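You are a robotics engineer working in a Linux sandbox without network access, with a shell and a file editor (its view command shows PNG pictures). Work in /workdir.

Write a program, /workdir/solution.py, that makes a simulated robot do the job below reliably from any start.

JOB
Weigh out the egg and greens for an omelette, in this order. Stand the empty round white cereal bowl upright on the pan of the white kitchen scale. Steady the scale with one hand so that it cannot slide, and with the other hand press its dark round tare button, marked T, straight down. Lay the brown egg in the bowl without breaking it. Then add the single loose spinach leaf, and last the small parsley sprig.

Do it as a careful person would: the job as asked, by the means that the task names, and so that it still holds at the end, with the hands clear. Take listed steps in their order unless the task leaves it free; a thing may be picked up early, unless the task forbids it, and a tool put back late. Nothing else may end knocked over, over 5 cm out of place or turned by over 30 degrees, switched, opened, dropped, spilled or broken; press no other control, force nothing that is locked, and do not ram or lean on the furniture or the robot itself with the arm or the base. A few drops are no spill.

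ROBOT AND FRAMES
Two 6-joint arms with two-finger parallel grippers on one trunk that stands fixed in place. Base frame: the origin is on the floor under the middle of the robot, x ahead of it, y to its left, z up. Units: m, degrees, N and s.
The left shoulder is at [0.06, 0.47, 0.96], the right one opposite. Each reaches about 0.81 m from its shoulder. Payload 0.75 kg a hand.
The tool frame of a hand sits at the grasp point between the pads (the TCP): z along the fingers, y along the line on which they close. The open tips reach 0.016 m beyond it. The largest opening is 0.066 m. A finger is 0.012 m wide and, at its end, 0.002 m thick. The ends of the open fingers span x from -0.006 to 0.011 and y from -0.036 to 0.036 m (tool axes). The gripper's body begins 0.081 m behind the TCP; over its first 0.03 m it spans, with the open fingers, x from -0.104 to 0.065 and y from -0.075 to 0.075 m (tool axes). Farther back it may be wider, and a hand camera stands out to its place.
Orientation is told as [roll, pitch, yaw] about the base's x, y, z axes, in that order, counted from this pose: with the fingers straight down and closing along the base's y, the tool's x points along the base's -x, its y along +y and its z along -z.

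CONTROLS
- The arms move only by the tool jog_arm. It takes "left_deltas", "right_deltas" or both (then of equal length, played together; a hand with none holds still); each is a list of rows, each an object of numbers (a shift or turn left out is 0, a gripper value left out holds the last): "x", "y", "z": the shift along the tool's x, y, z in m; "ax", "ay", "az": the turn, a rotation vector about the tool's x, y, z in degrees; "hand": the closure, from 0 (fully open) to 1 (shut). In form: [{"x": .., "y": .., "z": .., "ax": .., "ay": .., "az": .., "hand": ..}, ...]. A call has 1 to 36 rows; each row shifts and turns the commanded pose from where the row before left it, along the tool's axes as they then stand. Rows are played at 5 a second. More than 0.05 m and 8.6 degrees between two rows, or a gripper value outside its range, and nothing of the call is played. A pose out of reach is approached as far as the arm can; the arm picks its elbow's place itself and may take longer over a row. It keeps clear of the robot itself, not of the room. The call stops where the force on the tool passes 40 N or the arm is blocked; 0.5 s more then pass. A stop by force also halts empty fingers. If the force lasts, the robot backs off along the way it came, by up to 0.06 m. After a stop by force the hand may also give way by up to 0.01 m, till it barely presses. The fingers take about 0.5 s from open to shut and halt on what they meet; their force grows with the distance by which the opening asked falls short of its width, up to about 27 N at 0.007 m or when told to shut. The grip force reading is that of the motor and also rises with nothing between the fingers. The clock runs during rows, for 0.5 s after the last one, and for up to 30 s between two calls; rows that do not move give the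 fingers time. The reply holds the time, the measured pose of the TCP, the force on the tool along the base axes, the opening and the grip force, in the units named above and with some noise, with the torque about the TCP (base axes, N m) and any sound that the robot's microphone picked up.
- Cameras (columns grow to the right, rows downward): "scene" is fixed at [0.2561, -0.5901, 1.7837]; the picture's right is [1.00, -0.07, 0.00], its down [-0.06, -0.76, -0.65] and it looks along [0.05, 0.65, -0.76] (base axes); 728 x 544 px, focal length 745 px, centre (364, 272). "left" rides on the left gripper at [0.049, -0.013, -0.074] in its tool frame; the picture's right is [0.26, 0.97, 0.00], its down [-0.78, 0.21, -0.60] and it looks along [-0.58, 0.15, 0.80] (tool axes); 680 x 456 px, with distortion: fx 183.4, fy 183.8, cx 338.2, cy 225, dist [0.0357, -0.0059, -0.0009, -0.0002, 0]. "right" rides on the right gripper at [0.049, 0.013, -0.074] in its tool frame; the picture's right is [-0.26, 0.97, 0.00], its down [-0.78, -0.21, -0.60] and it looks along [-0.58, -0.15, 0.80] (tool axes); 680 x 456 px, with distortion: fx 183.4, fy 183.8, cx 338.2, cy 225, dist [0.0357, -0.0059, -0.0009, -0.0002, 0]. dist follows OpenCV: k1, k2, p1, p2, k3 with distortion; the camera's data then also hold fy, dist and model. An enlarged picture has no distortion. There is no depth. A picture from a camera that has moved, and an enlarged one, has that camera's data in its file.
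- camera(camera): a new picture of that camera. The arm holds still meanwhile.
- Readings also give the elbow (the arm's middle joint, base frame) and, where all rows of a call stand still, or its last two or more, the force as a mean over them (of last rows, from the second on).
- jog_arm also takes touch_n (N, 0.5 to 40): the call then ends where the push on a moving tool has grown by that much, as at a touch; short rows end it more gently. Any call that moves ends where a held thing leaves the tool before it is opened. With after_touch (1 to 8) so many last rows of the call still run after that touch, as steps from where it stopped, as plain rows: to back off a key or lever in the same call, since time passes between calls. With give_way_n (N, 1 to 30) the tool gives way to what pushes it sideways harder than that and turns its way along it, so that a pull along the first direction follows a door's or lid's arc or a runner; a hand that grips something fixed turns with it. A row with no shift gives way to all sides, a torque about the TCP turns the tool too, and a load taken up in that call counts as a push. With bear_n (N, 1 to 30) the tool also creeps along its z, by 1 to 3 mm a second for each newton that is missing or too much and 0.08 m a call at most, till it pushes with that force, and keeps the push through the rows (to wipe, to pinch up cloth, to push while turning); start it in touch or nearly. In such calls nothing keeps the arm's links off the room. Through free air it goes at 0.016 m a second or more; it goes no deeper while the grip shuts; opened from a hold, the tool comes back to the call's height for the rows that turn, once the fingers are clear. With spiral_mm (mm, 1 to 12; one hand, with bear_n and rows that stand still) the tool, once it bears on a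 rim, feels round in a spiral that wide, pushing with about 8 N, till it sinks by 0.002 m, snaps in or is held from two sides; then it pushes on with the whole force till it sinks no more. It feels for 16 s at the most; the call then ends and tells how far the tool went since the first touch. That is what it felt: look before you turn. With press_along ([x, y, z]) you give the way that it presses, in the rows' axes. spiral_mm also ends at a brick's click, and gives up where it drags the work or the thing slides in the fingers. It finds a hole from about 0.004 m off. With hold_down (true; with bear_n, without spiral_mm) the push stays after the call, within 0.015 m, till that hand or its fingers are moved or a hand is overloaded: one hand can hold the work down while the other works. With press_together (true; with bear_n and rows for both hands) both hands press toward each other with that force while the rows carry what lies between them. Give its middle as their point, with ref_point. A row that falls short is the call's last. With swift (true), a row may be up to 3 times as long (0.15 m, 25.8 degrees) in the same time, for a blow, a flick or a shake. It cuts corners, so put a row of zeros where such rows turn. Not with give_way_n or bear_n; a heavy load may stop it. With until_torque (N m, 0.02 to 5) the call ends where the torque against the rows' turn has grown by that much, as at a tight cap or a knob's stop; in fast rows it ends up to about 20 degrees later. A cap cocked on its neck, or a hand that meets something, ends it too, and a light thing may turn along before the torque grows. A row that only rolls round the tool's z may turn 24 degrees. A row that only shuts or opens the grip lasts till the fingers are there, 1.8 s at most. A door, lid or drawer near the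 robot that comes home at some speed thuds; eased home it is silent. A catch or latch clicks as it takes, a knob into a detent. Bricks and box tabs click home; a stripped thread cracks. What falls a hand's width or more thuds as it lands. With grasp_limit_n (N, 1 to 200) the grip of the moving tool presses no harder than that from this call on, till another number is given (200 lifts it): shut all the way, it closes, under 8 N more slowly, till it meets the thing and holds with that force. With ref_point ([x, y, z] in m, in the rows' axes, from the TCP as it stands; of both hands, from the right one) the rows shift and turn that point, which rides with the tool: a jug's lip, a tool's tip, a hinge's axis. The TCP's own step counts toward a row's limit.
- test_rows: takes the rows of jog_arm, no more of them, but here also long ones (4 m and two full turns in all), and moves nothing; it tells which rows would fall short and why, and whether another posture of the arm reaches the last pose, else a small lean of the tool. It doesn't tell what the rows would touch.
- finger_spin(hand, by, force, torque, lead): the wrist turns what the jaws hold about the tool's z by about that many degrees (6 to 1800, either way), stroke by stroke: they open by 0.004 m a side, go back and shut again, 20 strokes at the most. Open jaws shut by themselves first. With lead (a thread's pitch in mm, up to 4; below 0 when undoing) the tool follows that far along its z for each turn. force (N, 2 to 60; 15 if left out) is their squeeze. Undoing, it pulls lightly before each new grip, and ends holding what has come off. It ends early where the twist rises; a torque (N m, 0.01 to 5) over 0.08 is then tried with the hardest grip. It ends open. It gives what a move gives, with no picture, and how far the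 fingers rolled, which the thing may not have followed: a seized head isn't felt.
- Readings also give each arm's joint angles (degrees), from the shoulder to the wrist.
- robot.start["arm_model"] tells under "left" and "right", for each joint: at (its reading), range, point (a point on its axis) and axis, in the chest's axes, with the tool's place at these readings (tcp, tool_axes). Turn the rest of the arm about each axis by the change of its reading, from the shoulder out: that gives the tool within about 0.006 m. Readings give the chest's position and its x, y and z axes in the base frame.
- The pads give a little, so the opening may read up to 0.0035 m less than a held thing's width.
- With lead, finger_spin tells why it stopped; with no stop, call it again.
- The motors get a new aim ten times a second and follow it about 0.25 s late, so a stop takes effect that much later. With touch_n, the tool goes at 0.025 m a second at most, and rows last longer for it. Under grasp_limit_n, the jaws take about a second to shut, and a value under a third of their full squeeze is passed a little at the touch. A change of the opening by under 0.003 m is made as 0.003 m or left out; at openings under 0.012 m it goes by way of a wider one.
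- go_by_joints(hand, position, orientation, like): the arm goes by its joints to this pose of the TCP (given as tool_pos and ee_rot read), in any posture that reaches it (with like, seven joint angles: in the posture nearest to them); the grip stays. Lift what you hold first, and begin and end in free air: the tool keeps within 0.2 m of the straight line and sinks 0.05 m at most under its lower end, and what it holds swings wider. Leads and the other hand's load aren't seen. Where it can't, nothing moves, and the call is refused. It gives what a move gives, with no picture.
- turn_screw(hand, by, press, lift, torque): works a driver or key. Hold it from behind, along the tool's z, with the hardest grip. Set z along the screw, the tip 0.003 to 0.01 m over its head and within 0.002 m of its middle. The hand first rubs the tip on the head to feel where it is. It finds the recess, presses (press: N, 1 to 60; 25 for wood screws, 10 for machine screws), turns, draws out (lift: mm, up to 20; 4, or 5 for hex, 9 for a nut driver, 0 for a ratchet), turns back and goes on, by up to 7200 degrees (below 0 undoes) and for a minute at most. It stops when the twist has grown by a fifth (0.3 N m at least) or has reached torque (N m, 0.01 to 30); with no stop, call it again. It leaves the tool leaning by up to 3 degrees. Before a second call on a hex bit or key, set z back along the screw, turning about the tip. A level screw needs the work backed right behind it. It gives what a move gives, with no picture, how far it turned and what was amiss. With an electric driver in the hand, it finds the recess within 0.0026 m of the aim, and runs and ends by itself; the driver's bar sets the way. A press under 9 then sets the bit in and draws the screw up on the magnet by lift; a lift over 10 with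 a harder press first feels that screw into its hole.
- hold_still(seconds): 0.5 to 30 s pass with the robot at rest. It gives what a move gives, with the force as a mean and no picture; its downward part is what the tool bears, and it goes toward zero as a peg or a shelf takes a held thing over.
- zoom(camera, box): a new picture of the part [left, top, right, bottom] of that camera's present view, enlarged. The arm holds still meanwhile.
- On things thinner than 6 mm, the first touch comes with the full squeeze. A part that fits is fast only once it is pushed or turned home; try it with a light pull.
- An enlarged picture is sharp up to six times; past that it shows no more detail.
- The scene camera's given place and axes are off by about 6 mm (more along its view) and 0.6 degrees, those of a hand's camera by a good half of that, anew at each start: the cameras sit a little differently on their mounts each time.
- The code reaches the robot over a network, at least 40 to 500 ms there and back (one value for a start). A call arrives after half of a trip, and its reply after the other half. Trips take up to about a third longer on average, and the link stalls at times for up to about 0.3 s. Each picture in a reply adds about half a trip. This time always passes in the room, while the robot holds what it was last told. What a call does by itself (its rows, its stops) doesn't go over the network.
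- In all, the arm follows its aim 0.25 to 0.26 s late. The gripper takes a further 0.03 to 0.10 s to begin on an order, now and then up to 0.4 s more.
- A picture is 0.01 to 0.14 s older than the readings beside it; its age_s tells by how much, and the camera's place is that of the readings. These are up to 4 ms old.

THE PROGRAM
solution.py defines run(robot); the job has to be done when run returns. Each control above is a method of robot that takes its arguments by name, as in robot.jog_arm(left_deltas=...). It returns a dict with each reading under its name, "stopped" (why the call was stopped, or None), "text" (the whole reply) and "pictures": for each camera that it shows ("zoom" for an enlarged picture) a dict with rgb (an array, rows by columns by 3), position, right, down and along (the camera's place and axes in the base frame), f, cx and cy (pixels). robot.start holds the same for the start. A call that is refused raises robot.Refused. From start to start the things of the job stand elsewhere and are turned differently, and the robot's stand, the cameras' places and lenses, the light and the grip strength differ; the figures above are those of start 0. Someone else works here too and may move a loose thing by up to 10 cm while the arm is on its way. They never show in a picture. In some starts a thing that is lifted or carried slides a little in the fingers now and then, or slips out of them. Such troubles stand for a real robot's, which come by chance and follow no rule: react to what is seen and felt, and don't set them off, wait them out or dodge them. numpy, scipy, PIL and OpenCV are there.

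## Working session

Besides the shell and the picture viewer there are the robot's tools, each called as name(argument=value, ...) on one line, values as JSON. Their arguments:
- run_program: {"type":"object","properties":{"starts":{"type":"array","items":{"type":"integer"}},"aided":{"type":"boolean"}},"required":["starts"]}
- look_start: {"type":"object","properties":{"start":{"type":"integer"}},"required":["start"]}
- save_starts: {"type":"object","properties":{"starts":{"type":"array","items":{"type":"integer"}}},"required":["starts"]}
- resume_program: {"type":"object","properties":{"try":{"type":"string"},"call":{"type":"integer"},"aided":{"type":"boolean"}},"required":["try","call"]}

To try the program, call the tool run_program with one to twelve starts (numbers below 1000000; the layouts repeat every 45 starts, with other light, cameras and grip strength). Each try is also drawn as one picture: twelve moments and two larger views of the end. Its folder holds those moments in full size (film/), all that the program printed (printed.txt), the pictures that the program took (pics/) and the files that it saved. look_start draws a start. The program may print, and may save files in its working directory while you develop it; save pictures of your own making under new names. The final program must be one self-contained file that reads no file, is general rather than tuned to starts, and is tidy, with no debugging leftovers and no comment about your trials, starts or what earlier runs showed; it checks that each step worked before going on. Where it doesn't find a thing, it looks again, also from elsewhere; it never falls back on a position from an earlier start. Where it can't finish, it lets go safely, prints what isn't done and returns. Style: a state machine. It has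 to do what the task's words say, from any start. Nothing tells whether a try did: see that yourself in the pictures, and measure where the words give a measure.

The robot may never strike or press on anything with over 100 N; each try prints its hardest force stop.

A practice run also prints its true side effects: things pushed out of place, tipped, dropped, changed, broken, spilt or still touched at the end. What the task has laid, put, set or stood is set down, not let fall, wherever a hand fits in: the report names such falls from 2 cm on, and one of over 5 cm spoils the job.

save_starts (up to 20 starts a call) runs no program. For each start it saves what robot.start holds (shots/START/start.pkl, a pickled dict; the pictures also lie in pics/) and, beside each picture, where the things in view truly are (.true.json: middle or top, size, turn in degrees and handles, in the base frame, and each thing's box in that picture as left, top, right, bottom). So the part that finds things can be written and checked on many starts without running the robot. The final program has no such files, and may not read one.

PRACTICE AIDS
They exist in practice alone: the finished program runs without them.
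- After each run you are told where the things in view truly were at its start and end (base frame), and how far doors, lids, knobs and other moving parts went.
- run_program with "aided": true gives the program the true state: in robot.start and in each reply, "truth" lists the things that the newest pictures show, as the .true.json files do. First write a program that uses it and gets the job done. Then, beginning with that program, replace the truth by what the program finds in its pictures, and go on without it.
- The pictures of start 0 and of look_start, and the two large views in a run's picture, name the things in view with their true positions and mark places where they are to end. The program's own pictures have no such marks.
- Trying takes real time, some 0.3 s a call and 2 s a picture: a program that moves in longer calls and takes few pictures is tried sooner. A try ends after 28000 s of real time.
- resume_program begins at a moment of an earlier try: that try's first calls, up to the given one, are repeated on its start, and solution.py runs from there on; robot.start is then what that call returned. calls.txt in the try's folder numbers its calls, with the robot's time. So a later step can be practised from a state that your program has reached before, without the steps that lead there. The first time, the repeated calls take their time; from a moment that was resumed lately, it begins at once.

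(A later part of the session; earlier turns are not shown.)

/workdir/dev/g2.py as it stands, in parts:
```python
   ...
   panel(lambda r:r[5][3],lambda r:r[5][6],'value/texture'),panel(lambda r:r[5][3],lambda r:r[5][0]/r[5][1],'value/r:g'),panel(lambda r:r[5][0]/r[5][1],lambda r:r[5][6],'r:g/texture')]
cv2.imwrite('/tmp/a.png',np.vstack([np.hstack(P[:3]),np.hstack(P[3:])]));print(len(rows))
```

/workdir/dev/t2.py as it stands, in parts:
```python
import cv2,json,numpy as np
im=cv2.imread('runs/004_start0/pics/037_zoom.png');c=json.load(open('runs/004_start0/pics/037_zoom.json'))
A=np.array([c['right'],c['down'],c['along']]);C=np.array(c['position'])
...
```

run_program(starts=[272,273,274,275,276,277,278,279,280,281,282,283])

```text
start 272: the program ran to its end; ended at 267 s after 159 calls; force stops 0; side effects: none; picture: runs/063_start272/film.png
truly, at the start (base frame, m): cereal bowl middle [0.42, 0.281, 0.934], turned -94.0 degrees; kitchen scale pan top [0.468, -0.01, 0.918], turned -90.0 degrees; kitchen scale middle [0.45, -0.01, 0.909], turned -90.0 degrees; kitchen scale tare button middle [0.364, -0.065, 0.919], slid to -0.0 (shut 0.0, open 0.002); egg middle [0.392, -0.115, 0.919], turned -98.0 degrees; spinach leaf middle [0.257, -0.265, 0.904], turned 69.0 degrees; parsley sprig middle [0.272, 0.047, 0.921], turned -100.0 degrees
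truly, at the end (base frame, m): cereal bowl middle [0.468, -0.024, 0.952], turned -121.0 degrees; kitchen scale pan top [0.468, -0.009, 0.918], turned -91.0 degrees; kitchen scale middle [0.45, -0.009, 0.909], turned -91.0 degrees; kitchen scale tare button middle [0.363, -0.063, 0.919], slid to -0.0 (shut 0.0, open 0.002); egg middle [0.485, -0.016, 0.945], turned -44.0 degrees; spinach leaf middle [0.446, -0.012, 0.939], turned 143.0 degrees; parsley sprig middle [0.452, -0.046, 0.968], turned 179.0 degrees; square dinner plate middle [0.659, 0.453, 0.914], turned -83.0 degrees; china salt spoon middle [0.635, 0.669, 0.916], turned -57.0 degrees
truly, parts that move: kitchen scale tare button slides from 0 (shut) to 2 (open) mm: -0 at the start, -0 to 2 on the way, -0 at the end; top right island drawer slides from 0 (shut) to 475 (open) mm: 0 at the start, 0 to 0 on the way, 0 at the end; second right island drawer slides from 0 (shut) to 475 (open) mm: 0 at the start, 0 to 0 on the way, 0 at the end; dial turns from 0 (shut) to 355 (open) degrees: 0 at the start, 0 to 0 on the way, 0 at the end
While adding the spinach leaf: the right arm was stopped in row 21 (right hand): the held thing left the tool.
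All done.

start 273: the program ran to its end; ended at 260 s after 167 calls; force stops 0; side effects: none; picture: runs/063_start273/film.png
truly, at the start (base frame, m): cereal bowl middle [0.361, 0.276, 0.934], turned -88.0 degrees; kitchen scale pan top [0.465, 0.014, 0.918], turned 1.0 degrees; kitchen scale middle [0.465, -0.004, 0.909], turned 1.0 degrees; kitchen scale tare button middle [0.522, -0.089, 0.919], slid to -0.0 (shut 0.0, open 0.002); egg middle [0.518, -0.227, 0.919], turned -180.0 degrees; spinach leaf middle [0.257, -0.143, 0.904], turned 112.0 degrees; parsley sprig middle [0.292, 0.057, 0.921], turned 114.0 degrees; top right island drawer middle [0.477, 0.02, 0.779], slid to 0.0 (shut 0.0, open 0.475)
truly, at the end (base frame, m): cereal bowl middle [0.46, 0.009, 0.952], turned -119.0 degrees; kitchen scale pan top [0.465, 0.014, 0.918], turned 1.0 degrees; kitchen scale middle [0.465, -0.004, 0.909], turned 1.0 degrees; kitchen scale tare button middle [0.522, -0.089, 0.919], slid to -0.0 (shut 0.0, open 0.002); egg middle [0.471, 0.022, 0.945], turned 138.0 degrees; spinach leaf middle [0.458, -0.007, 0.946], turned 6.0 degrees; parsley sprig middle [0.443, 0.005, 0.963], turned 69.0 degrees; china garlic spoon middle [0.585, 0.645, 0.916], turned -59.0 degrees; square dinner plate middle [0.659, 0.452, 0.914], turned -83.0 degrees; china salt spoon middle [0.636, 0.669, 0.916], turned -57.0 degrees
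truly, parts that move: kitchen scale tare button slides from 0 (shut) to 2 (open) mm: -0 at the start, -0 to 2 on the way, -0 at the end; top right island drawer slides from 0 (shut) to 475 (open) mm: 0 at the start, 0 to 0 on the way, 0 at the end; dial turns from 0 (shut) to 355 (open) degrees: 0 at the start, 0 to 0 on the way, 0 at the end; second right island drawer slides from 0 (shut) to 475 (open) mm: 0 at the start, 0 to 0 on the way, 0 at the end
While standing the bowl on the scale: it is no longer where it was.
All done.

start 274: the program ran to its end; ended at 250 s after 167 calls; force stops 0; side effects: none; picture: runs/063_start274/film.png
truly, at the start (base frame, m): cereal bowl middle [0.43, 0.2, 0.934], turned -90.0 degrees; kitchen scale pan top [0.459, 0.004, 0.918], turned -91.0 degrees; kitchen scale middle [0.441, 0.004, 0.909], turned -91.0 degrees; kitchen scale tare button middle [0.354, -0.05, 0.919], slid to -0.0 (shut 0.0, open 0.002); egg middle [0.441, -0.146, 0.919], turned -98.0 degrees; spinach leaf middle [0.294, -0.184, 0.904], turned 23.0 degrees; parsley sprig middle [0.262, 0.209, 0.921], turned 12.0 degrees; top right island drawer middle [0.477, 0.02, 0.779], slid to 0.0 (shut 0.0, open 0.475)
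truly, at the end (base frame, m): cereal bowl middle [0.46, -0.006, 0.952], turned -100.0 degrees; kitchen scale pan top [0.459, 0.004, 0.918], turned -91.0 degrees; kitchen scale middle [0.441, 0.004, 0.909], turned -91.0 degrees; kitchen scale tare button middle [0.354, -0.05, 0.919], slid to -0.0 (shut 0.0, open 0.002); egg middle [0.47, 0.006, 0.945], turned -48.0 degrees; spinach leaf middle [0.459, -0.023, 0.943], turned 13.0 degrees; parsley sprig middle [0.444, -0.015, 0.967], turned 79.0 degrees; china garlic spoon middle [0.585, 0.645, 0.916], turned -59.0 degrees; square dinner plate middle [0.659, 0.452, 0.914], turned -83.0 degrees; china salt spoon middle [0.636, 0.669, 0.916], turned -57.0 degrees
truly, parts that move: kitchen scale tare button slides from 0 (shut) to 2 (open) mm: -0 at the start, -0 to 2 on the way, -0 at the end; top right island drawer slides from 0 (shut) to 475 (open) mm: 0 at the start, 0 to 0 on the way, 0 at the end; dial turns from 0 (shut) to 355 (open) degrees: 0 at the start, 0 to 0 on the way, 0 at the end; second right island drawer slides from 0 (shut) to 475 (open) mm: 0 at the start, 0 to 0 on the way, 0 at the end
All done.

start 275: the program ran to its end; ended at 324 s after 158 calls; force stops 0; side effects: none; picture: runs/063_start275/film.png
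truly, at the start (base frame, m): cereal bowl middle [0.433, 0.142, 0.934], turned -8.0 degrees; kitchen scale pan top [0.459, -0.065, 0.918], turned -91.0 degrees; kitchen scale middle [0.441, -0.065, 0.909], turned -91.0 degrees; kitchen scale tare button middle [0.354, -0.119, 0.919], slid to -0.0 (shut 0.0, open 0.002); egg middle [0.425, -0.261, 0.919], turned -101.0 degrees; spinach leaf middle [0.327, -0.252, 0.904], turned 106.0 degrees; parsley sprig middle [0.286, 0.12, 0.921], turned -67.0 degrees; top right island drawer middle [0.477, -0.03, 0.779], slid to 0.0 (shut 0.0, open 0.475)
truly, at the end (base frame, m): cereal bowl middle [0.46, -0.068, 0.952], turned -24.0 degrees; kitchen scale pan top [0.459, -0.065, 0.918], turned -91.0 degrees; kitchen scale middle [0.441, -0.065, 0.909], turned -91.0 degrees; kitchen scale tare button middle [0.354, -0.119, 0.919], slid to -0.0 (shut 0.0, open 0.002); egg middle [0.474, -0.057, 0.945], turned -51.0 degrees; spinach leaf middle [0.458, -0.09, 0.945], turned -29.0 degrees; parsley sprig middle [0.442, -0.057, 0.966], turned 73.0 degrees; china garlic spoon middle [0.585, 0.595, 0.916], turned -59.0 degrees; square dinner plate middle [0.659, 0.402, 0.914], turned -83.0 degrees; china salt spoon middle [0.636, 0.619, 0.916], turned -57.0 degrees; mushroom slice middle [0.659, 0.686, 0.955], turned -180.0 degrees; mushroom slice middle [0.667, 0.684, 0.962], turned -27.0 degrees
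truly, parts that move: kitchen scale tare button slides from 0 (shut) to 2 (open) mm: -0 at the start, -0 to 2 on the way, -0 at the end; top right island drawer slides from 0 (shut) to 475 (open) mm: 0 at the start, 0 to 0 on the way, 0 at the end; second right island drawer slides from 0 (shut) to 475 (open) mm: 0 at the start, 0 to 0 on the way, 0 at the end; dial turns from 0 (shut) to 355 (open) degrees: 0 at the start, 0 to 0 on the way, 0 at the end
All done.

start 276: the program ran to its end; ended at 357 s after 215 calls; force stops 0; side effects: none; picture: runs/063_start276/film.png
truly, at the start (base frame, m): cereal bowl middle [0.417, 0.344, 0.934], turned 1.0 degrees; kitchen scale pan top [0.451, 0.1, 0.918], turned 93.0 degrees; kitchen scale middle [0.469, 0.101, 0.909], turned 93.0 degrees; kitchen scale tare button middle [0.552, 0.16, 0.919], slid to -0.0 (shut 0.0, open 0.002); egg middle [0.422, -0.044, 0.919], turned 178.0 degrees; spinach leaf middle [0.269, -0.109, 0.904], turned 16.0 degrees; parsley sprig middle [0.271, 0.308, 0.921], turned -72.0 degrees; top right island drawer middle [0.477, 0.12, 0.779], slid to 0.0 (shut 0.0, open 0.475)
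truly, at the end (base frame, m): cereal bowl middle [0.455, 0.098, 0.952], turned -22.0 degrees; kitchen scale pan top [0.451, 0.1, 0.918], turned 93.0 degrees; kitchen scale middle [0.469, 0.101, 0.909], turned 93.0 degrees; kitchen scale tare button middle [0.552, 0.16, 0.919], slid to -0.0 (shut 0.0, open 0.002); egg middle [0.457, 0.087, 0.945], turned -155.0 degrees; spinach leaf middle [0.446, 0.118, 0.945], turned 35.0 degrees; parsley sprig middle [0.431, 0.098, 0.976], turned -126.0 degrees; square dinner plate middle [0.659, 0.553, 0.914], turned -83.0 degrees; china garlic spoon middle [0.585, 0.745, 0.916], turned -59.0 degrees
truly, parts that move: kitchen scale tare button slides from 0 (shut) to 2 (open) mm: -0 at the start, -0 to 2 on the way, -0 at the end; top right island drawer slides from 0 (shut) to 475 (open) mm: 0 at the start, 0 to 0 on the way, 0 at the end; dial turns from 0 (shut) to 355 (open) degrees: 0 at the start, 0 to 0 on the way, 0 at the end; second right island drawer slides from 0 (shut) to 475 (open) mm: 0 at the start, 0 to 0 on the way, 0 at the end
All done.

start 277: the program ran to its end; ended at 254 s after 156 calls; force stops 0; side effects: none; picture: runs/063_start277/film.png
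truly, at the start (base frame, m): cereal bowl middle [0.359, 0.38, 0.934], turned 10.0 degrees; kitchen scale pan top [0.424, 0.013, 0.918], turned 91.0 degrees; kitchen scale middle [0.442, 0.013, 0.909], turned 91.0 degrees; kitchen scale tare button middle [0.527, 0.069, 0.919], slid to -0.0 (shut 0.0, open 0.002); egg middle [0.423, -0.131, 0.919], turned -50.0 degrees; spinach leaf middle [0.264, -0.144, 0.904], turned -45.0 degrees; parsley sprig middle [0.392, 0.201, 0.921], turned -32.0 degrees; top right island drawer middle [0.477, 0.07, 0.779], slid to 0.0 (shut 0.0, open 0.475)
truly, at the end (base frame, m): cereal bowl middle [0.421, -0.001, 0.952], turned -26.0 degrees; kitchen scale pan top [0.424, 0.013, 0.918], turned 91.0 degrees; kitchen scale middle [0.442, 0.013, 0.909], turned 91.0 degrees; kitchen scale tare button middle [0.527, 0.069, 0.919], slid to -0.0 (shut 0.0, open 0.002); egg middle [0.423, 0.005, 0.945], turned -62.0 degrees; spinach leaf middle [0.436, -0.018, 0.946], turned 177.0 degrees; parsley sprig middle [0.407, -0.016, 0.969], turned 108.0 degrees; square dinner plate middle [0.659, 0.503, 0.914], turned -83.0 degrees
truly, parts that move: kitchen scale tare button slides from 0 (shut) to 2 (open) mm: -0 at the start, -0 to 2 on the way, -0 at the end; top right island drawer slides from 0 (shut) to 475 (open) mm: 0 at the start, 0 to 0 on the way, 0 at the end; dial turns from 0 (shut) to 355 (open) degrees: 0 at the start, 0 to 0 on the way, 0 at the end; second right island drawer slides from 0 (shut) to 475 (open) mm: 0 at the start, 0 to 0 on the way, 0 at the end; third right island drawer slides from 0 (shut) to 475 (open) mm: 0 at the start, 0 to 0 on the way, 0 at the end
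All done.

start 278: the program ran to its end; ended at 464 s after 232 calls; force stops 0; side effects: scale was pushed out of place; picture: runs/063_start278/film.png
truly, at the start (base frame, m): cereal bowl middle [0.312, 0.237, 0.934], turned 106.0 degrees; kitchen scale pan top [0.468, -0.06, 0.918], turned -90.0 degrees; kitchen scale middle [0.45, -0.06, 0.909], turned -90.0 degrees; kitchen scale tare button middle [0.364, -0.115, 0.919], slid to -0.0 (shut 0.0, open 0.002); egg middle [0.55, -0.242, 0.919], turned 147.0 degrees; spinach leaf middle [0.305, -0.309, 0.904], turned -173.0 degrees; parsley sprig middle [0.276, -0.023, 0.921], turned -85.0 degrees; top right island drawer middle [0.477, -0.03, 0.779], slid to 0.0 (shut 0.0, open 0.475)
truly, at the end (base frame, m): cereal bowl middle [0.532, -0.127, 0.952], turned 127.0 degrees; kitchen scale pan top [0.519, -0.144, 0.918], turned -79.0 degrees; kitchen scale middle [0.501, -0.148, 0.909], turned -79.0 degrees; kitchen scale tare button middle [0.427, -0.218, 0.919], slid to -0.0 (shut 0.0, open 0.002); egg middle [0.531, -0.122, 0.945], turned 117.0 degrees; spinach leaf middle [0.543, -0.15, 0.937], turned -165.0 degrees; parsley sprig middle [0.543, -0.13, 0.973], turned 134.0 degrees; china garlic spoon middle [0.585, 0.595, 0.916], turned -59.0 degrees; square dinner plate middle [0.659, 0.403, 0.914], turned -83.0 degrees; china salt spoon middle [0.635, 0.619, 0.916], turned -57.0 degrees; mushroom slice middle [0.659, 0.686, 0.955], turned -180.0 degrees; mushroom slice middle [0.667, 0.684, 0.962], turned -27.0 degrees
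truly, parts that move: kitchen scale tare button slides from 0 (shut) to 2 (open) mm: -0 at the start, -0 to 2 on the way, -0 at the end; top right island drawer slides from 0 (shut) to 475 (open) mm: 0 at the start, 0 to 0 on the way, 0 at the end; second right island drawer slides from 0 (shut) to 475 (open) mm: 0 at the start, 0 to 0 on the way, 0 at the end; dial turns from 0 (shut) to 355 (open) degrees: 0 at the start, 0 to 0 on the way, 0 at the end
While adding the parsley sprig: the right arm was stopped in row 16 (right hand): the held thing left the tool.
While adding the parsley sprig: it is no longer where it was.
While adding the parsley sprig: it is no longer where it was.
All done.

start 279: the program ran to its end; ended at 356 s after 224 calls; force stops 0; side effects: none; picture: runs/063_start279/film.png
truly, at the start (base frame, m): cereal bowl middle [0.394, 0.254, 0.934], turned -56.0 degrees; kitchen scale pan top [0.518, -0.06, 0.918], turned -90.0 degrees; kitchen scale middle [0.5, -0.06, 0.909], turned -90.0 degrees; kitchen scale tare button middle [0.414, -0.115, 0.919], slid to -0.0 (shut 0.0, open 0.002); egg middle [0.469, -0.254, 0.919], turned -112.0 degrees; spinach leaf middle [0.479, -0.221, 0.904], turned 105.0 degrees; parsley sprig middle [0.324, 0.065, 0.921], turned 107.0 degrees
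truly, at the end (base frame, m): cereal bowl middle [0.513, -0.063, 0.952], turned -71.0 degrees; kitchen scale pan top [0.521, -0.071, 0.918], turned -91.0 degrees; kitchen scale middle [0.503, -0.07, 0.909], turned -91.0 degrees; kitchen scale tare button middle [0.417, -0.124, 0.919], slid to -0.0 (shut 0.0, open 0.002); egg middle [0.525, -0.047, 0.946], turned 157.0 degrees; spinach leaf middle [0.513, -0.084, 0.942], turned 7.0 degrees; parsley sprig middle [0.518, -0.041, 0.978], turned 151.0 degrees; china garlic spoon middle [0.635, 0.595, 0.916], turned -59.0 degrees
truly, parts that move: kitchen scale tare button slides from 0 (shut) to 2 (open) mm: -0 at the start, -0 to 2 on the way, -0 at the end; top right island drawer slides from 0 (shut) to 475 (open) mm: 0 at the start, 0 to 0 on the way, 0 at the end; second right island drawer slides from 0 (shut) to 475 (open) mm: 0 at the start, 0 to 0 on the way, 0 at the end; dial turns from 0 (shut) to 355 (open) degrees: 0 at the start, 0 to 0 on the way, 0 at the end
While getting the scale within reach: the scale has been moved.
While getting the scale within reach: the scale has been moved.
While getting the scale within reach: the scale has been moved.
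While getting the scale within reach: the scale has been moved.
All done.

start 280: the program ran to its end; ended at 289 s after 167 calls; force stops 0; side effects: none; picture: runs/063_start280/film.png
truly, at the start (base frame, m): cereal bowl middle [0.43, 0.15, 0.934], turned -90.0 degrees; kitchen scale pan top [0.468, -0.06, 0.918], turned -90.0 degrees; kitchen scale middle [0.45, -0.06, 0.909], turned -90.0 degrees; kitchen scale tare button middle [0.364, -0.115, 0.919], slid to -0.0 (shut 0.0, open 0.002); egg middle [0.284, -0.315, 0.919], turned -34.0 degrees; spinach leaf middle [0.276, -0.09, 0.904], turned -111.0 degrees; parsley sprig middle [0.283, 0.164, 0.921], turned 136.0 degrees; top right island drawer middle [0.477, -0.03, 0.779], slid to 0.0 (shut 0.0, open 0.475)
truly, at the end (base frame, m): cereal bowl middle [0.469, -0.058, 0.952], turned -102.0 degrees; kitchen scale pan top [0.468, -0.06, 0.918], turned -90.0 degrees; kitchen scale middle [0.45, -0.06, 0.909], turned -90.0 degrees; kitchen scale tare button middle [0.364, -0.115, 0.919], slid to -0.0 (shut 0.0, open 0.002); egg middle [0.485, -0.052, 0.945], turned -47.0 degrees; spinach leaf middle [0.456, -0.054, 0.949], turned -147.0 degrees; parsley sprig middle [0.461, -0.062, 0.962], turned 62.0 degrees; square dinner plate middle [0.659, 0.402, 0.914], turned -83.0 degrees
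truly, parts that move: kitchen scale tare button slides from 0 (shut) to 2 (open) mm: -0 at the start, -0 to 2 on the way, -0 at the end; top right island drawer slides from 0 (shut) to 475 (open) mm: 0 at the start, 0 to 0 on the way, 0 at the end; second right island drawer slides from 0 (shut) to 475 (open) mm: 0 at the start, 0 to 0 on the way, 0 at the end; dial turns from 0 (shut) to 355 (open) degrees: 0 at the start, 0 to 0 on the way, 0 at the end
All done.

start 281: the program ran to its end; ended at 276 s after 159 calls; force stops 0; side effects: none; picture: runs/063_start281/film.png
truly, at the start (base frame, m): cereal bowl middle [0.48, 0.2, 0.934], turned -90.0 degrees; kitchen scale pan top [0.48, -0.023, 0.918], turned 89.0 degrees; kitchen scale middle [0.498, -0.023, 0.909], turned 89.0 degrees; kitchen scale tare button middle [0.585, 0.03, 0.919], slid to -0.0 (shut 0.0, open 0.002); egg middle [0.517, -0.15, 0.919], turned -132.0 degrees; spinach leaf middle [0.319, -0.173, 0.904], turned -129.0 degrees; parsley sprig middle [0.345, 0.259, 0.921], turned 86.0 degrees
truly, at the end (base frame, m): cereal bowl middle [0.46, -0.028, 0.952], turned -108.0 degrees; kitchen scale pan top [0.48, -0.023, 0.918], turned 89.0 degrees; kitchen scale middle [0.498, -0.023, 0.909], turned 89.0 degrees; kitchen scale tare button middle [0.585, 0.03, 0.919], slid to -0.0 (shut 0.0, open 0.002); egg middle [0.474, -0.019, 0.945], turned -28.0 degrees; spinach leaf middle [0.443, -0.016, 0.945], turned -99.0 degrees; parsley sprig middle [0.45, -0.029, 0.961], turned 63.0 degrees; china garlic spoon middle [0.635, 0.645, 0.916], turned -59.0 degrees
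truly, parts that move: kitchen scale tare button slides from 0 (shut) to 2 (open) mm: -0 at the start, -0 to 2 on the way, -0 at the end; top right island drawer slides from 0 (shut) to 475 (open) mm: 0 at the start, 0 to 0 on the way, 0 at the end; dial turns from 0 (shut) to 355 (open) degrees: 0 at the start, 0 to 0 on the way, 0 at the end; second right island drawer slides from 0 (shut) to 475 (open) mm: 0 at the start, 0 to 0 on the way, 0 at the end; third right island drawer slides from 0 (shut) to 475 (open) mm: 0 at the start, 0 to 0 on the way, 0 at the end
All done.

start 282: the program ran to its end; ended at 370 s after 220 calls; force stops 0; side effects: none; picture: runs/063_start282/film.png
truly, at the start (base frame, m): cereal bowl middle [0.426, 0.329, 0.934], turned 23.0 degrees; kitchen scale pan top [0.564, 0.067, 0.918], turned -91.0 degrees; kitchen scale middle [0.546, 0.067, 0.909], turned -91.0 degrees; kitchen scale tare button middle [0.459, 0.013, 0.919], slid to -0.0 (shut 0.0, open 0.002); egg middle [0.504, -0.144, 0.919], turned -146.0 degrees; spinach leaf middle [0.361, -0.159, 0.904], turned 55.0 degrees; parsley sprig middle [0.37, 0.102, 0.921], turned -112.0 degrees
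truly, at the end (base frame, m): cereal bowl middle [0.56, 0.08, 0.952], turned 6.0 degrees; kitchen scale pan top [0.564, 0.067, 0.918], turned -91.0 degrees; kitchen scale middle [0.546, 0.067, 0.909], turned -91.0 degrees; kitchen scale tare button middle [0.459, 0.013, 0.919], slid to -0.0 (shut 0.0, open 0.002); egg middle [0.561, 0.075, 0.945], turned -132.0 degrees; spinach leaf middle [0.559, 0.103, 0.946], turned -168.0 degrees; parsley sprig middle [0.571, 0.064, 0.974], turned 144.0 degrees
truly, parts that move: kitchen scale tare button slides from 0 (shut) to 2 (open) mm: -0 at the start, -0 to 2 on the way, -0 at the end; top right island drawer slides from 0 (shut) to 475 (open) mm: 0 at the start, 0 to 0 on the way, 0 at the end; dial turns from 0 (shut) to 355 (open) degrees: 0 at the start, 0 to 0 on the way, 0 at the end; second right island drawer slides from 0 (shut) to 475 (open) mm: 0 at the start, 0 to 0 on the way, 0 at the end
All done.

start 283: the program ran to its end; ended at 299 s after 159 calls; force stops 1, the hardest at 40 N; side effects: none; picture: runs/063_start283/film.png
truly, at the start (base frame, m): cereal bowl middle [0.45, 0.202, 0.934], turned -7.0 degrees; kitchen scale pan top [0.471, -0.048, 0.918], turned 180.0 degrees; kitchen scale middle [0.471, -0.03, 0.909], turned 180.0 degrees; kitchen scale tare button middle [0.416, 0.056, 0.919], slid to -0.0 (shut 0.0, open 0.002); egg middle [0.299, -0.203, 0.919], turned -22.0 degrees; spinach leaf middle [0.318, -0.077, 0.904], turned -102.0 degrees; parsley sprig middle [0.296, 0.261, 0.921], turned 171.0 degrees; top right island drawer middle [0.477, 0.07, 0.779], slid to 0.0 (shut 0.0, open 0.475)
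truly, at the end (base frame, m): cereal bowl middle [0.478, -0.051, 0.952], turned -23.0 degrees; kitchen scale pan top [0.471, -0.048, 0.918], turned -180.0 degrees; kitchen scale middle [0.471, -0.03, 0.909], turned -180.0 degrees; kitchen scale tare button middle [0.416, 0.056, 0.919], slid to -0.0 (shut 0.0, open 0.002); egg middle [0.489, -0.041, 0.945], turned -48.0 degrees; spinach leaf middle [0.463, -0.056, 0.95], turned -113.0 degrees; parsley sprig middle [0.466, -0.061, 0.962], turned 94.0 degrees; square dinner plate middle [0.659, 0.503, 0.914], turned -83.0 degrees
truly, parts that move: kitchen scale tare button slides from 0 (shut) to 2 (open) mm: -0 at the start, -0 to 2 on the way, -0 at the end; top right island drawer slides from 0 (shut) to 475 (open) mm: 0 at the start, 0 to 0 on the way, 0 at the end; dial turns from 0 (shut) to 355 (open) degrees: 0 at the start, 0 to 0 on the way, 0 at the end; second right island drawer slides from 0 (shut) to 475 (open) mm: 0 at the start, 0 to 0 on the way, 0 at the end; third right island drawer slides from 0 (shut) to 475 (open) mm: 0 at the start, 0 to 0 on the way, 0 at the end
While adding the parsley sprig: the left arm was stopped in row 4 (left hand): the force on the tool passed its limit at 40 N (the readings are from after the stop).
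All done.
```

View /workdir/runs/063_start278/film.png

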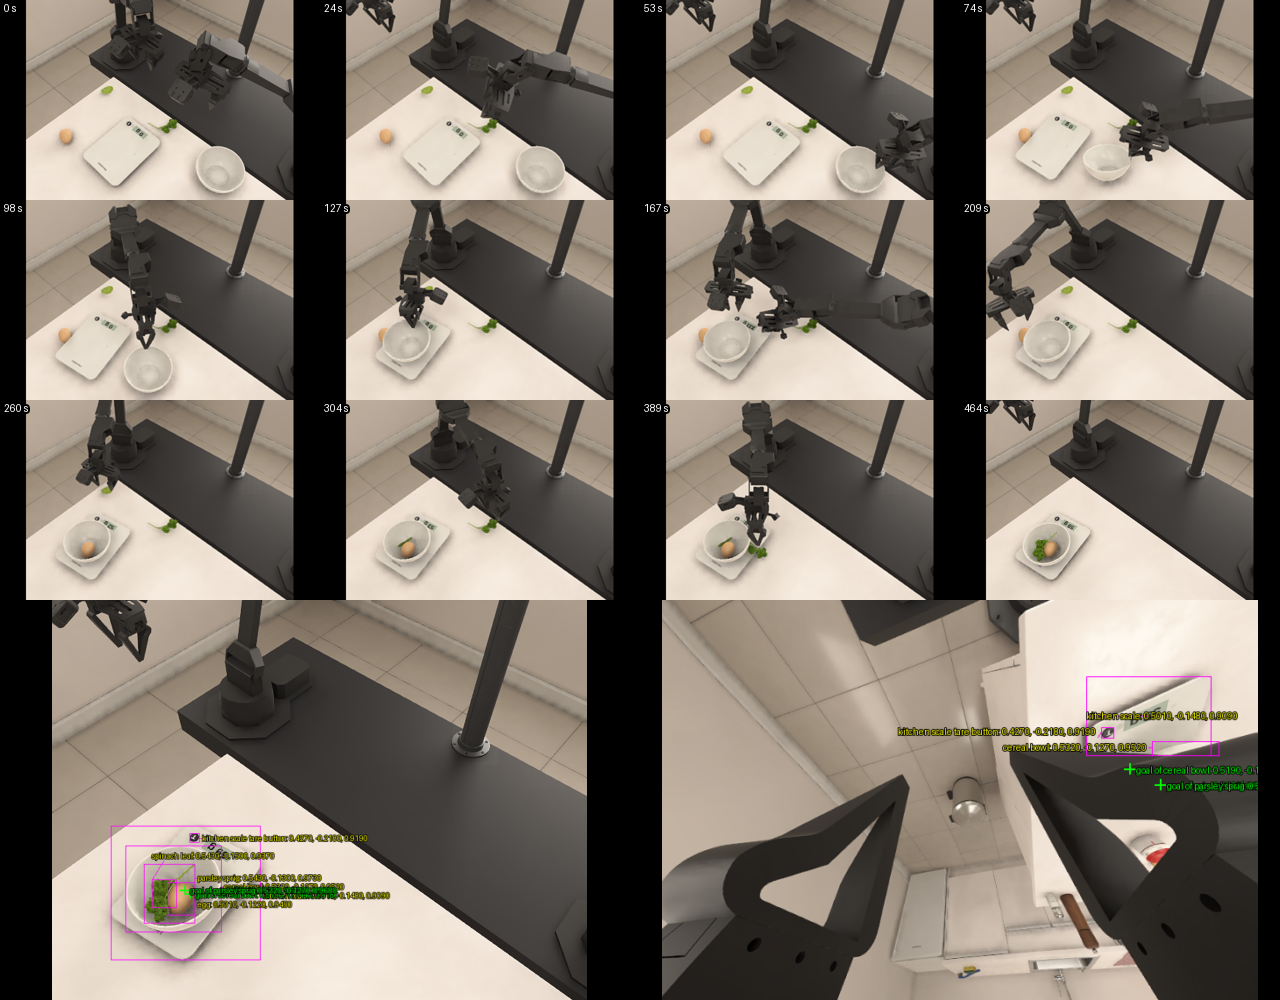

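```bash
cd /workdir; sed -n '130,232p' runs/063_start278/calls.txt | tr '\n' ';'; echo; ls runs/063_start278/pics | grep png | tr '\n' ' '; ls runs/063_start278/film
```

```text
130 247.0 s zoom;131 250.4 s jog_arm;132 250.8 s zoom;133 254.0 s jog_arm;134 254.4 s zoom;135 256.4 s jog_arm;136 256.8 s zoom;137 258.4 s jog_arm;138 259.9 s jog_arm;139 261.4 s jog_arm;140 262.5 s jog_arm;141 263.6 s jog_arm;142 264.7 s jog_arm;143 265.8 s jog_arm;144 267.0 s jog_arm;145 268.1 s jog_arm;146 270.6 s jog_arm;147 271.8 s jog_arm;148 273.9 s jog_arm;149 278.6 s jog_arm;150 279.0 s zoom;151 281.5 s jog_arm;152 283.0 s jog_arm;153 284.1 s jog_arm;154 285.2 s jog_arm;155 286.3 s jog_arm;156 287.4 s jog_arm;157 288.6 s jog_arm;158 290.1 s jog_arm;159 292.8 s jog_arm;160 294.3 s jog_arm;161 294.7 s zoom;162 298.3 s jog_arm;163 298.8 s zoom;164 304.1 s jog_arm;165 304.5 s zoom;166 306.4 s jog_arm;167 306.8 s zoom;168 308.8 s jog_arm;169 310.3 s jog_arm;170 311.6 s jog_arm;171 313.1 s jog_arm;172 316.0 s jog_arm;173 317.1 s jog_arm;174 319.3 s jog_arm;175 325.0 s jog_arm;176 326.5 s jog_arm;177 327.6 s jog_arm;178 329.1 s jog_arm;179 333.6 s jog_arm;180 334.0 s zoom;181 340.1 s jog_arm;182 340.5 s zoom;183 344.9 s jog_arm;184 345.3 s zoom;185 350.2 s jog_arm;186 350.6 s zoom;187 354.6 s jog_arm;188 355.0 s zoom;189 359.3 s jog_arm;190 359.7 s zoom;191 361.8 s jog_arm;192 365.6 s jog_arm;193 366.0 s zoom;194 371.6 s jog_arm;195 372.0 s zoom;196 381.1 s jog_arm;197 381.5 s zoom;198 389.0 s jog_arm;199 389.4 s zoom;200 397.2 s jog_arm;201 397.6 s zoom;202 406.2 s jog_arm;203 407.9 s jog_arm;204 408.3 s zoom;205 410.3 s jog_arm;206 411.6 s jog_arm;207 415.5 s jog_arm;208 415.9 s zoom;209 420.8 s jog_arm;210 421.2 s zoom;211 423.1 s jog_arm;212 423.5 s zoom;213 425.2 s jog_arm;214 426.8 s jog_arm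;215 428.3 s jog_arm;216 429.8 s jog_arm;217 432.9 s jog_arm;218 434.0 s jog_arm;219 436.2 s jog_arm;220 444.1 s jog_arm;221 444.5 s zoom;222 447.2 s jog_arm;223 448.6 s jog_arm;224 449.8 s jog_arm;225 450.9 s jog_arm;226 452.4 s jog_arm;227 453.9 s jog_arm;228 455.2 s jog_arm;229 457.3 s jog_arm;230 459.4 s jog_arm;231 459.8 s zoom;232 464.2 s jog_arm;
000_left.png 000_right.png 000_scene.png 001_zoom.png 005_zoom.png 008_zoom.png 009_zoom.png 013_zoom.png 016_zoom.png 019_zoom.png 022_zoom.png 025_zoom.png 027_zoom.png 037_zoom.png 040_zoom.png 042_zoom.png 054_zoom.png 059_zoom.png 061_zoom.png 072_zoom.png 075_zoom.png 088_zoom.png 092_zoom.png 108_zoom.png 129_zoom.png 131_zoom.png 134_zoom.png 136_zoom.png 147_zoom.png 160_zoom.png 162_zoom.png 164_zoom.png 166_zoom.png 182_zoom.png 194_zoom.png 196_zoom.png 199_zoom.png 201_zoom.png 215_zoom.png 217_zoom.png 220_zoom.png 222_zoom.png 224_zoom.png 226_zoom.png 230_zoom.png 232_zoom.png 234_zoom.png 237_zoom.png 239_zoom.png 242_zoom.png 247_zoom.png 249_zoom.png 251_zoom.png 261_zoom.png 272_zoom.png 00_0s.png
01_24s.png
02_53s.png
03_74s.png
04_98s.png
05_127s.png
06_167s.png
07_209s.png
08_260s.png
09_304s.png
10_389s.png
11_464s.png
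```

```bash
cd /workdir && sed -n '1,70p' runs/063_start278/calls.txt | tr '\n' ';'; echo; cat runs/063_start278/pics/037_zoom.json | head -30; python3 - <<'E'
import cv2,numpy as np
r='/workdir/runs/063_start278/'
names=['pics/019_zoom','pics/022_zoom','pics/025_zoom','pics/027_zoom','pics/037_zoom','pics/040_zoom','pics/042_zoom','film/02_53s','film/03_74s']
ims=[]
for n in names:
    im=cv2.imread(r+n+'.png'); s=min(520/im.shape[1],390/im.shape[0]); im=cv2.resize(im,None,fx=s,fy=s)
    c=np.zeros((390,520,3),np.uint8); c[:im.shape[0],:im.shape[1]]=im; cv2.putText(c,n,(5,20),0,.6,(0,0,255),2); ims.append(c)
cv2.imwrite('/tmp/a.png',np.vstack([np.hstack(ims[i:i+3]) for i in (0,3,6)]))
E
```

```text
1 1.9 s zoom;2 7.5 s jog_arm;3 10.2 s jog_arm;4 10.7 s zoom;5 13.1 s jog_arm;6 13.5 s zoom;7 14.5 s zoom;8 18.8 s jog_arm;9 23.6 s jog_arm;10 24.0 s zoom;11 26.3 s jog_arm;12 26.7 s zoom;13 32.4 s jog_arm;14 32.9 s zoom;15 41.5 s jog_arm;16 41.9 s zoom;17 46.6 s jog_arm;18 47.0 s zoom;19 48.9 s jog_arm;20 49.3 s zoom;21 51.2 s jog_arm;22 52.8 s jog_arm;23 54.3 s jog_arm;24 55.8 s jog_arm;25 57.5 s jog_arm;26 58.6 s jog_arm;27 60.7 s jog_arm;28 61.1 s zoom;29 67.5 s jog_arm;30 68.0 s zoom;31 71.3 s jog_arm;32 71.7 s zoom;33 73.6 s jog_arm;34 75.1 s jog_arm;35 76.2 s jog_arm;36 77.3 s jog_arm;37 78.4 s jog_arm;38 79.9 s jog_arm;39 82.5 s jog_arm;40 86.2 s jog_arm;41 86.6 s zoom;42 91.7 s jog_arm;43 98.1 s jog_arm;44 98.5 s zoom;45 100.3 s jog_arm;46 100.8 s zoom;47 102.8 s jog_arm;48 104.3 s jog_arm;49 105.8 s jog_arm;50 107.3 s jog_arm;51 108.8 s jog_arm;52 109.9 s jog_arm;53 112.0 s jog_arm;54 113.8 s jog_arm;55 114.2 s zoom;56 119.3 s jog_arm;57 119.7 s zoom;58 121.5 s jog_arm;59 123.0 s jog_arm;60 124.4 s jog_arm;61 125.5 s jog_arm;62 126.6 s jog_arm;63 127.7 s jog_arm;64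 128.8 s jog_arm;65 130.3 s jog_arm;66 132.8 s jog_arm;67 136.7 s jog_arm;68 137.1 s zoom;69 141.6 s jog_arm;70 147.8 s jog_arm;
{"position": [0.7213, 0.3366, 1.7494], "right": [-0.6681, 0.7441, 0.0], "down": [0.5754, 0.5166, -0.634], "along": [-0.4718, -0.4236, -0.7733], "f": 1029.4, "cx": 501.4, "cy": 169.3, "age_s": 0.1}
```

View /tmp/a.png

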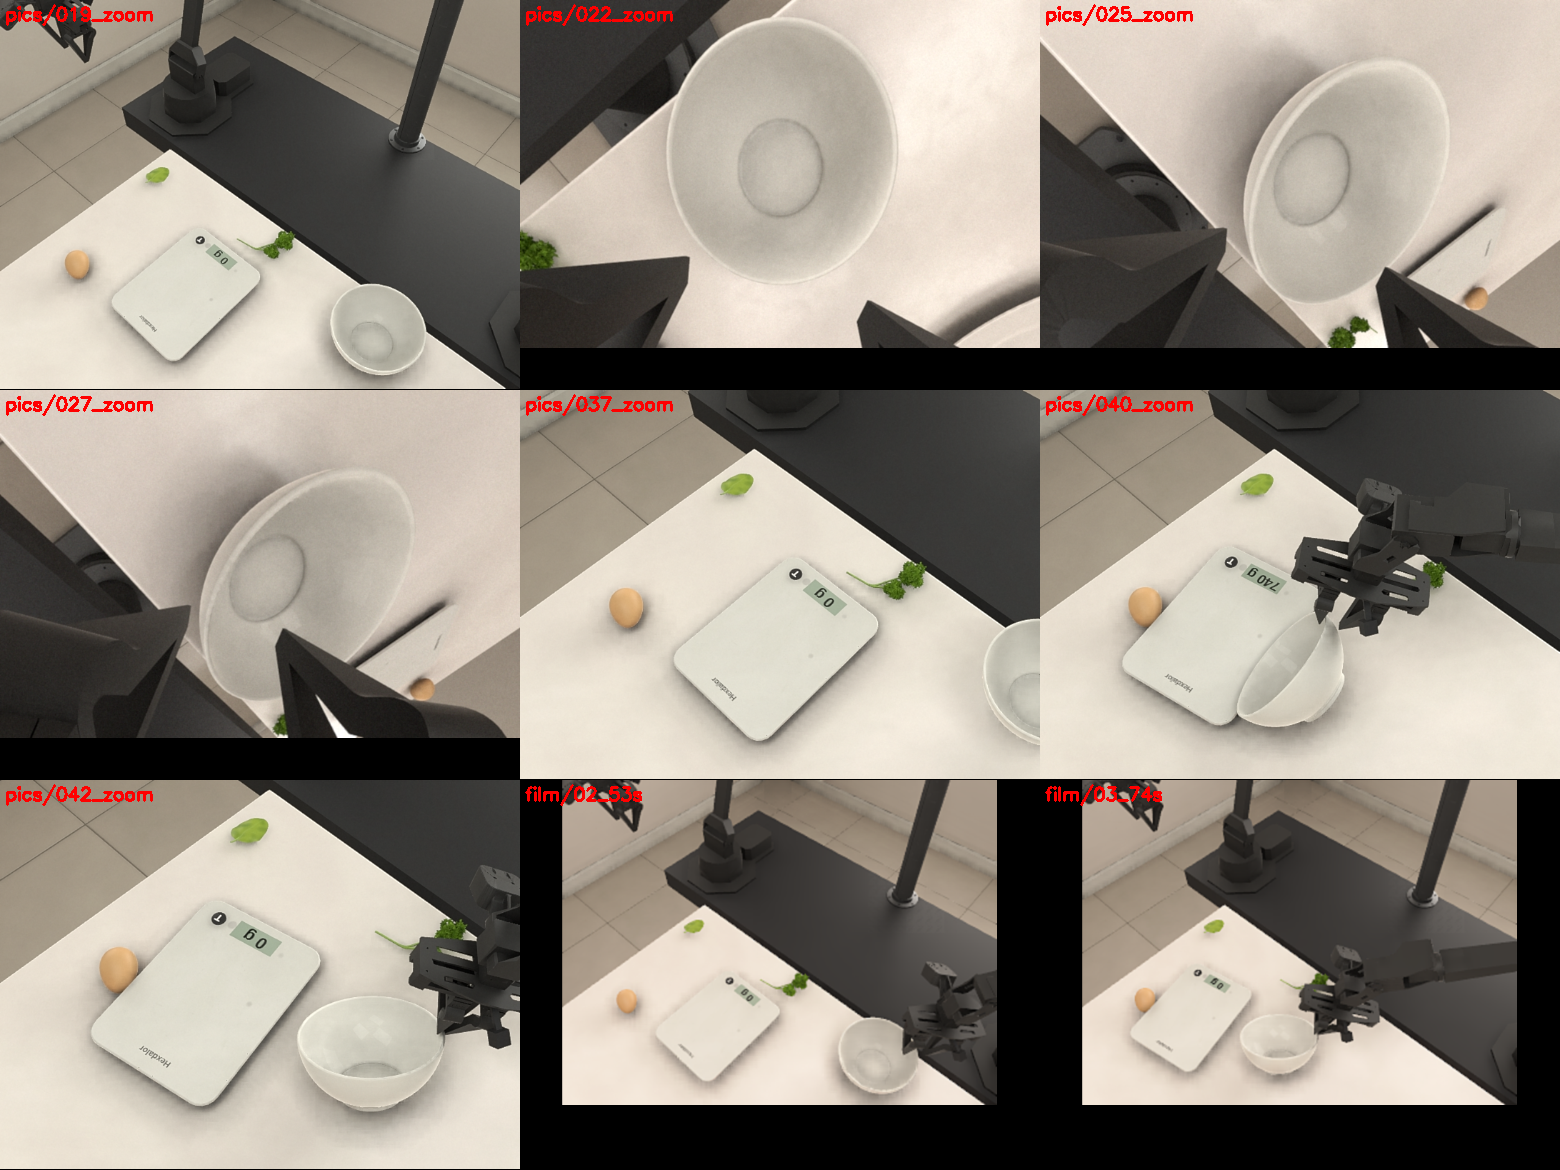

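```bash
cd /workdir && cat > dev/probe.py <<'E'
import cv2
def run(robot):
    s = robot.start
    print({k: s[k] for k in s if k.startswith("left_") and "joint" not in k and "elbow" not in k})
    r = robot.camera(camera="scene")
    cv2.imwrite("p_scene.png", r["pictures"]["scene"]["rgb"][..., ::-1])
    for t in r["truth"]:
        if t["name"] in ("cereal bowl", "kitchen scale"):
            print(t["name"], t["centre"], t["tilt"], t.get("yaw"))
    r = robot.camera(camera="left")
    cv2.imwrite("p_left.png", r["pictures"]["left"]["rgb"][..., ::-1])
E
cp dev/probe.py solution.py
```

```text
(no output)
```

resume_program(try="063_start278", call=28, aided=true)

```text
start 278: the program ran to its end; ended at 63 s after 2 calls; force stops 0; side effects: cereal bowl is still touched; picture: runs/064_start278/film.png
truly, at the start (base frame, m): cereal bowl middle [0.312, 0.237, 0.934], turned 106.0 degrees; kitchen scale pan top [0.468, -0.06, 0.918], turned -90.0 degrees; kitchen scale middle [0.45, -0.06, 0.909], turned -90.0 degrees; kitchen scale tare button middle [0.364, -0.115, 0.919], slid to -0.0 (shut 0.0, open 0.002); egg middle [0.55, -0.242, 0.919], turned 147.0 degrees; spinach leaf middle [0.305, -0.309, 0.904], turned -173.0 degrees; parsley sprig middle [0.276, -0.023, 0.921], turned -85.0 degrees; top right island drawer middle [0.477, -0.03, 0.779], slid to 0.0 (shut 0.0, open 0.475)
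truly, at the end (base frame, m): cereal bowl middle [0.31, 0.239, 0.969], turned 107.0 degrees; kitchen scale pan top [0.468, -0.06, 0.918], turned -90.0 degrees; kitchen scale middle [0.45, -0.06, 0.909], turned -90.0 degrees; kitchen scale tare button middle [0.364, -0.115, 0.919], slid to -0.0 (shut 0.0, open 0.002); egg middle [0.55, -0.242, 0.919], turned 147.0 degrees; spinach leaf middle [0.305, -0.309, 0.904], turned -173.0 degrees; parsley sprig middle [0.276, -0.023, 0.921], turned -85.0 degrees; top right island drawer middle [0.477, -0.03, 0.779], slid to 0.0 (shut 0.0, open 0.475)
truly, parts that move: kitchen scale tare button slides from 0 (shut) to 2 (open) mm: -0 at the start, -0 to -0 on the way, -0 at the end; top right island drawer slides from 0 (shut) to 475 (open) mm: 0 at the start, 0 to 0 on the way, 0 at the end
{'left_tool_pos': [0.2539, 0.2808, 0.9899], 'left_ee_rot': [24.5, 0.3, -134.9], 'left_wrist_force': [9.6, -11.7, -1.0], 'left_ft_torque': [0.1, -0.02, -0.01], 'left_opening': 0.0097, 'left_grasp_force': 30.2}
cereal bowl [0.31, 0.239, 0.969] 3 107.0
kitchen scale [0.45, -0.06, 0.909] 0 -90.0
```

resume_program(try="063_start278", call=29, aided=true)

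```text
start 278: the program ran to its end; ended at 69 s after 2 calls; force stops 0; side effects: cereal bowl is still touched; cereal bowl does not stay where it was left; picture: runs/065_start278/film.png
truly, at the start (base frame, m): cereal bowl middle [0.312, 0.237, 0.934], turned 106.0 degrees; kitchen scale pan top [0.468, -0.06, 0.918], turned -90.0 degrees; kitchen scale middle [0.45, -0.06, 0.909], turned -90.0 degrees; kitchen scale tare button middle [0.364, -0.115, 0.919], slid to -0.0 (shut 0.0, open 0.002); egg middle [0.55, -0.242, 0.919], turned 147.0 degrees; spinach leaf middle [0.305, -0.309, 0.904], turned -173.0 degrees; parsley sprig middle [0.276, -0.023, 0.921], turned -85.0 degrees; top right island drawer middle [0.477, -0.03, 0.779], slid to 0.0 (shut 0.0, open 0.475)
truly, at the end (base frame, m): cereal bowl middle [0.48, -0.067, 0.973], turned 99.0 degrees; kitchen scale pan top [0.469, -0.062, 0.918], turned -90.0 degrees; kitchen scale middle [0.451, -0.062, 0.909], turned -90.0 degrees; kitchen scale tare button middle [0.365, -0.117, 0.919], slid to -0.0 (shut 0.0, open 0.002); egg middle [0.55, -0.242, 0.919], turned 147.0 degrees; spinach leaf middle [0.305, -0.309, 0.904], turned -173.0 degrees; parsley sprig middle [0.276, -0.023, 0.921], turned -85.0 degrees; top right island drawer middle [0.477, -0.03, 0.779], slid to 0.0 (shut 0.0, open 0.475); second right island drawer middle [0.477, -0.03, 0.635], slid to 0.0 (shut 0.0, open 0.475); dial middle [0.82, -0.03, 0.948], turned to 0.0 degrees (shut 0.0, open 355.0); kitchen timer middle [0.82, -0.03, 0.917], turned -75.0 degrees
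truly, parts that move: kitchen scale tare button slides from 0 (shut) to 2 (open) mm: -0 at the start, -0 to -0 on the way, -0 at the end; top right island drawer slides from 0 (shut) to 475 (open) mm: 0 at the start, 0 to 0 on the way, 0 at the end; dial turns from 0 (shut) to 355 (open) degrees: 0 at the start, 0 to 0 on the way, 0 at the end; second right island drawer slides from 0 (shut) to 475 (open) mm: 0 at the start, 0 to 0 on the way, 0 at the end
{'left_tool_pos': [0.4291, -0.0129, 1.0351], 'left_ee_rot': [29.3, 0.7, -143.4], 'left_wrist_force': [-13.3, 18.9, -4.8], 'left_ft_torque': [-0.26, -0.27, 0.01], 'left_opening': 0.0216, 'left_grasp_force': 27.4}
cereal bowl [0.48, -0.068, 0.973] 5 98.0
kitchen scale [0.451, -0.062, 0.909] 0 -90.0
```

```bash
cd /workdir && python3 - <<'E'
import cv2,numpy as np
ims=[]
for r in ('064_start278','065_start278'):
  for n in ('p_scene','p_left'):
    im=cv2.imread(f'/workdir/runs/{r}/{n}.png'); s=min(728/im.shape[1],544/im.shape[0]); im=cv2.resize(im,None,fx=s,fy=s)
    c=np.zeros((544,728,3),np.uint8); c[:im.shape[0],:im.shape[1]]=im; cv2.putText(c,r+n,(5,20),0,.6,(0,0,255),2); ims.append(c)
cv2.imwrite('/tmp/a.png',np.vstack([np.hstack(ims[i:i+2]) for i in (0,2)]))
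E
cat runs/065_start278/calls.txt | tail -5; ls runs/065_start278 runs/065_start278/film
```

```text
27 60.7 s jog_arm
28 61.1 s zoom
29 67.4 s jog_arm
30 67.8 s camera
31 68.5 s camera
runs/065_start278:
calls.txt
film
film.png
p_left.png
p_scene.png
pics
printed.txt
solution.py

runs/065_start278/film:
00_61s.png
01_61s.png
02_67s.png
03_67s.png
04_67s.png
05_67s.png
06_68s.png
07_68s.png
08_68s.png
09_68s.png
10_69s.png
11_69s.png
```

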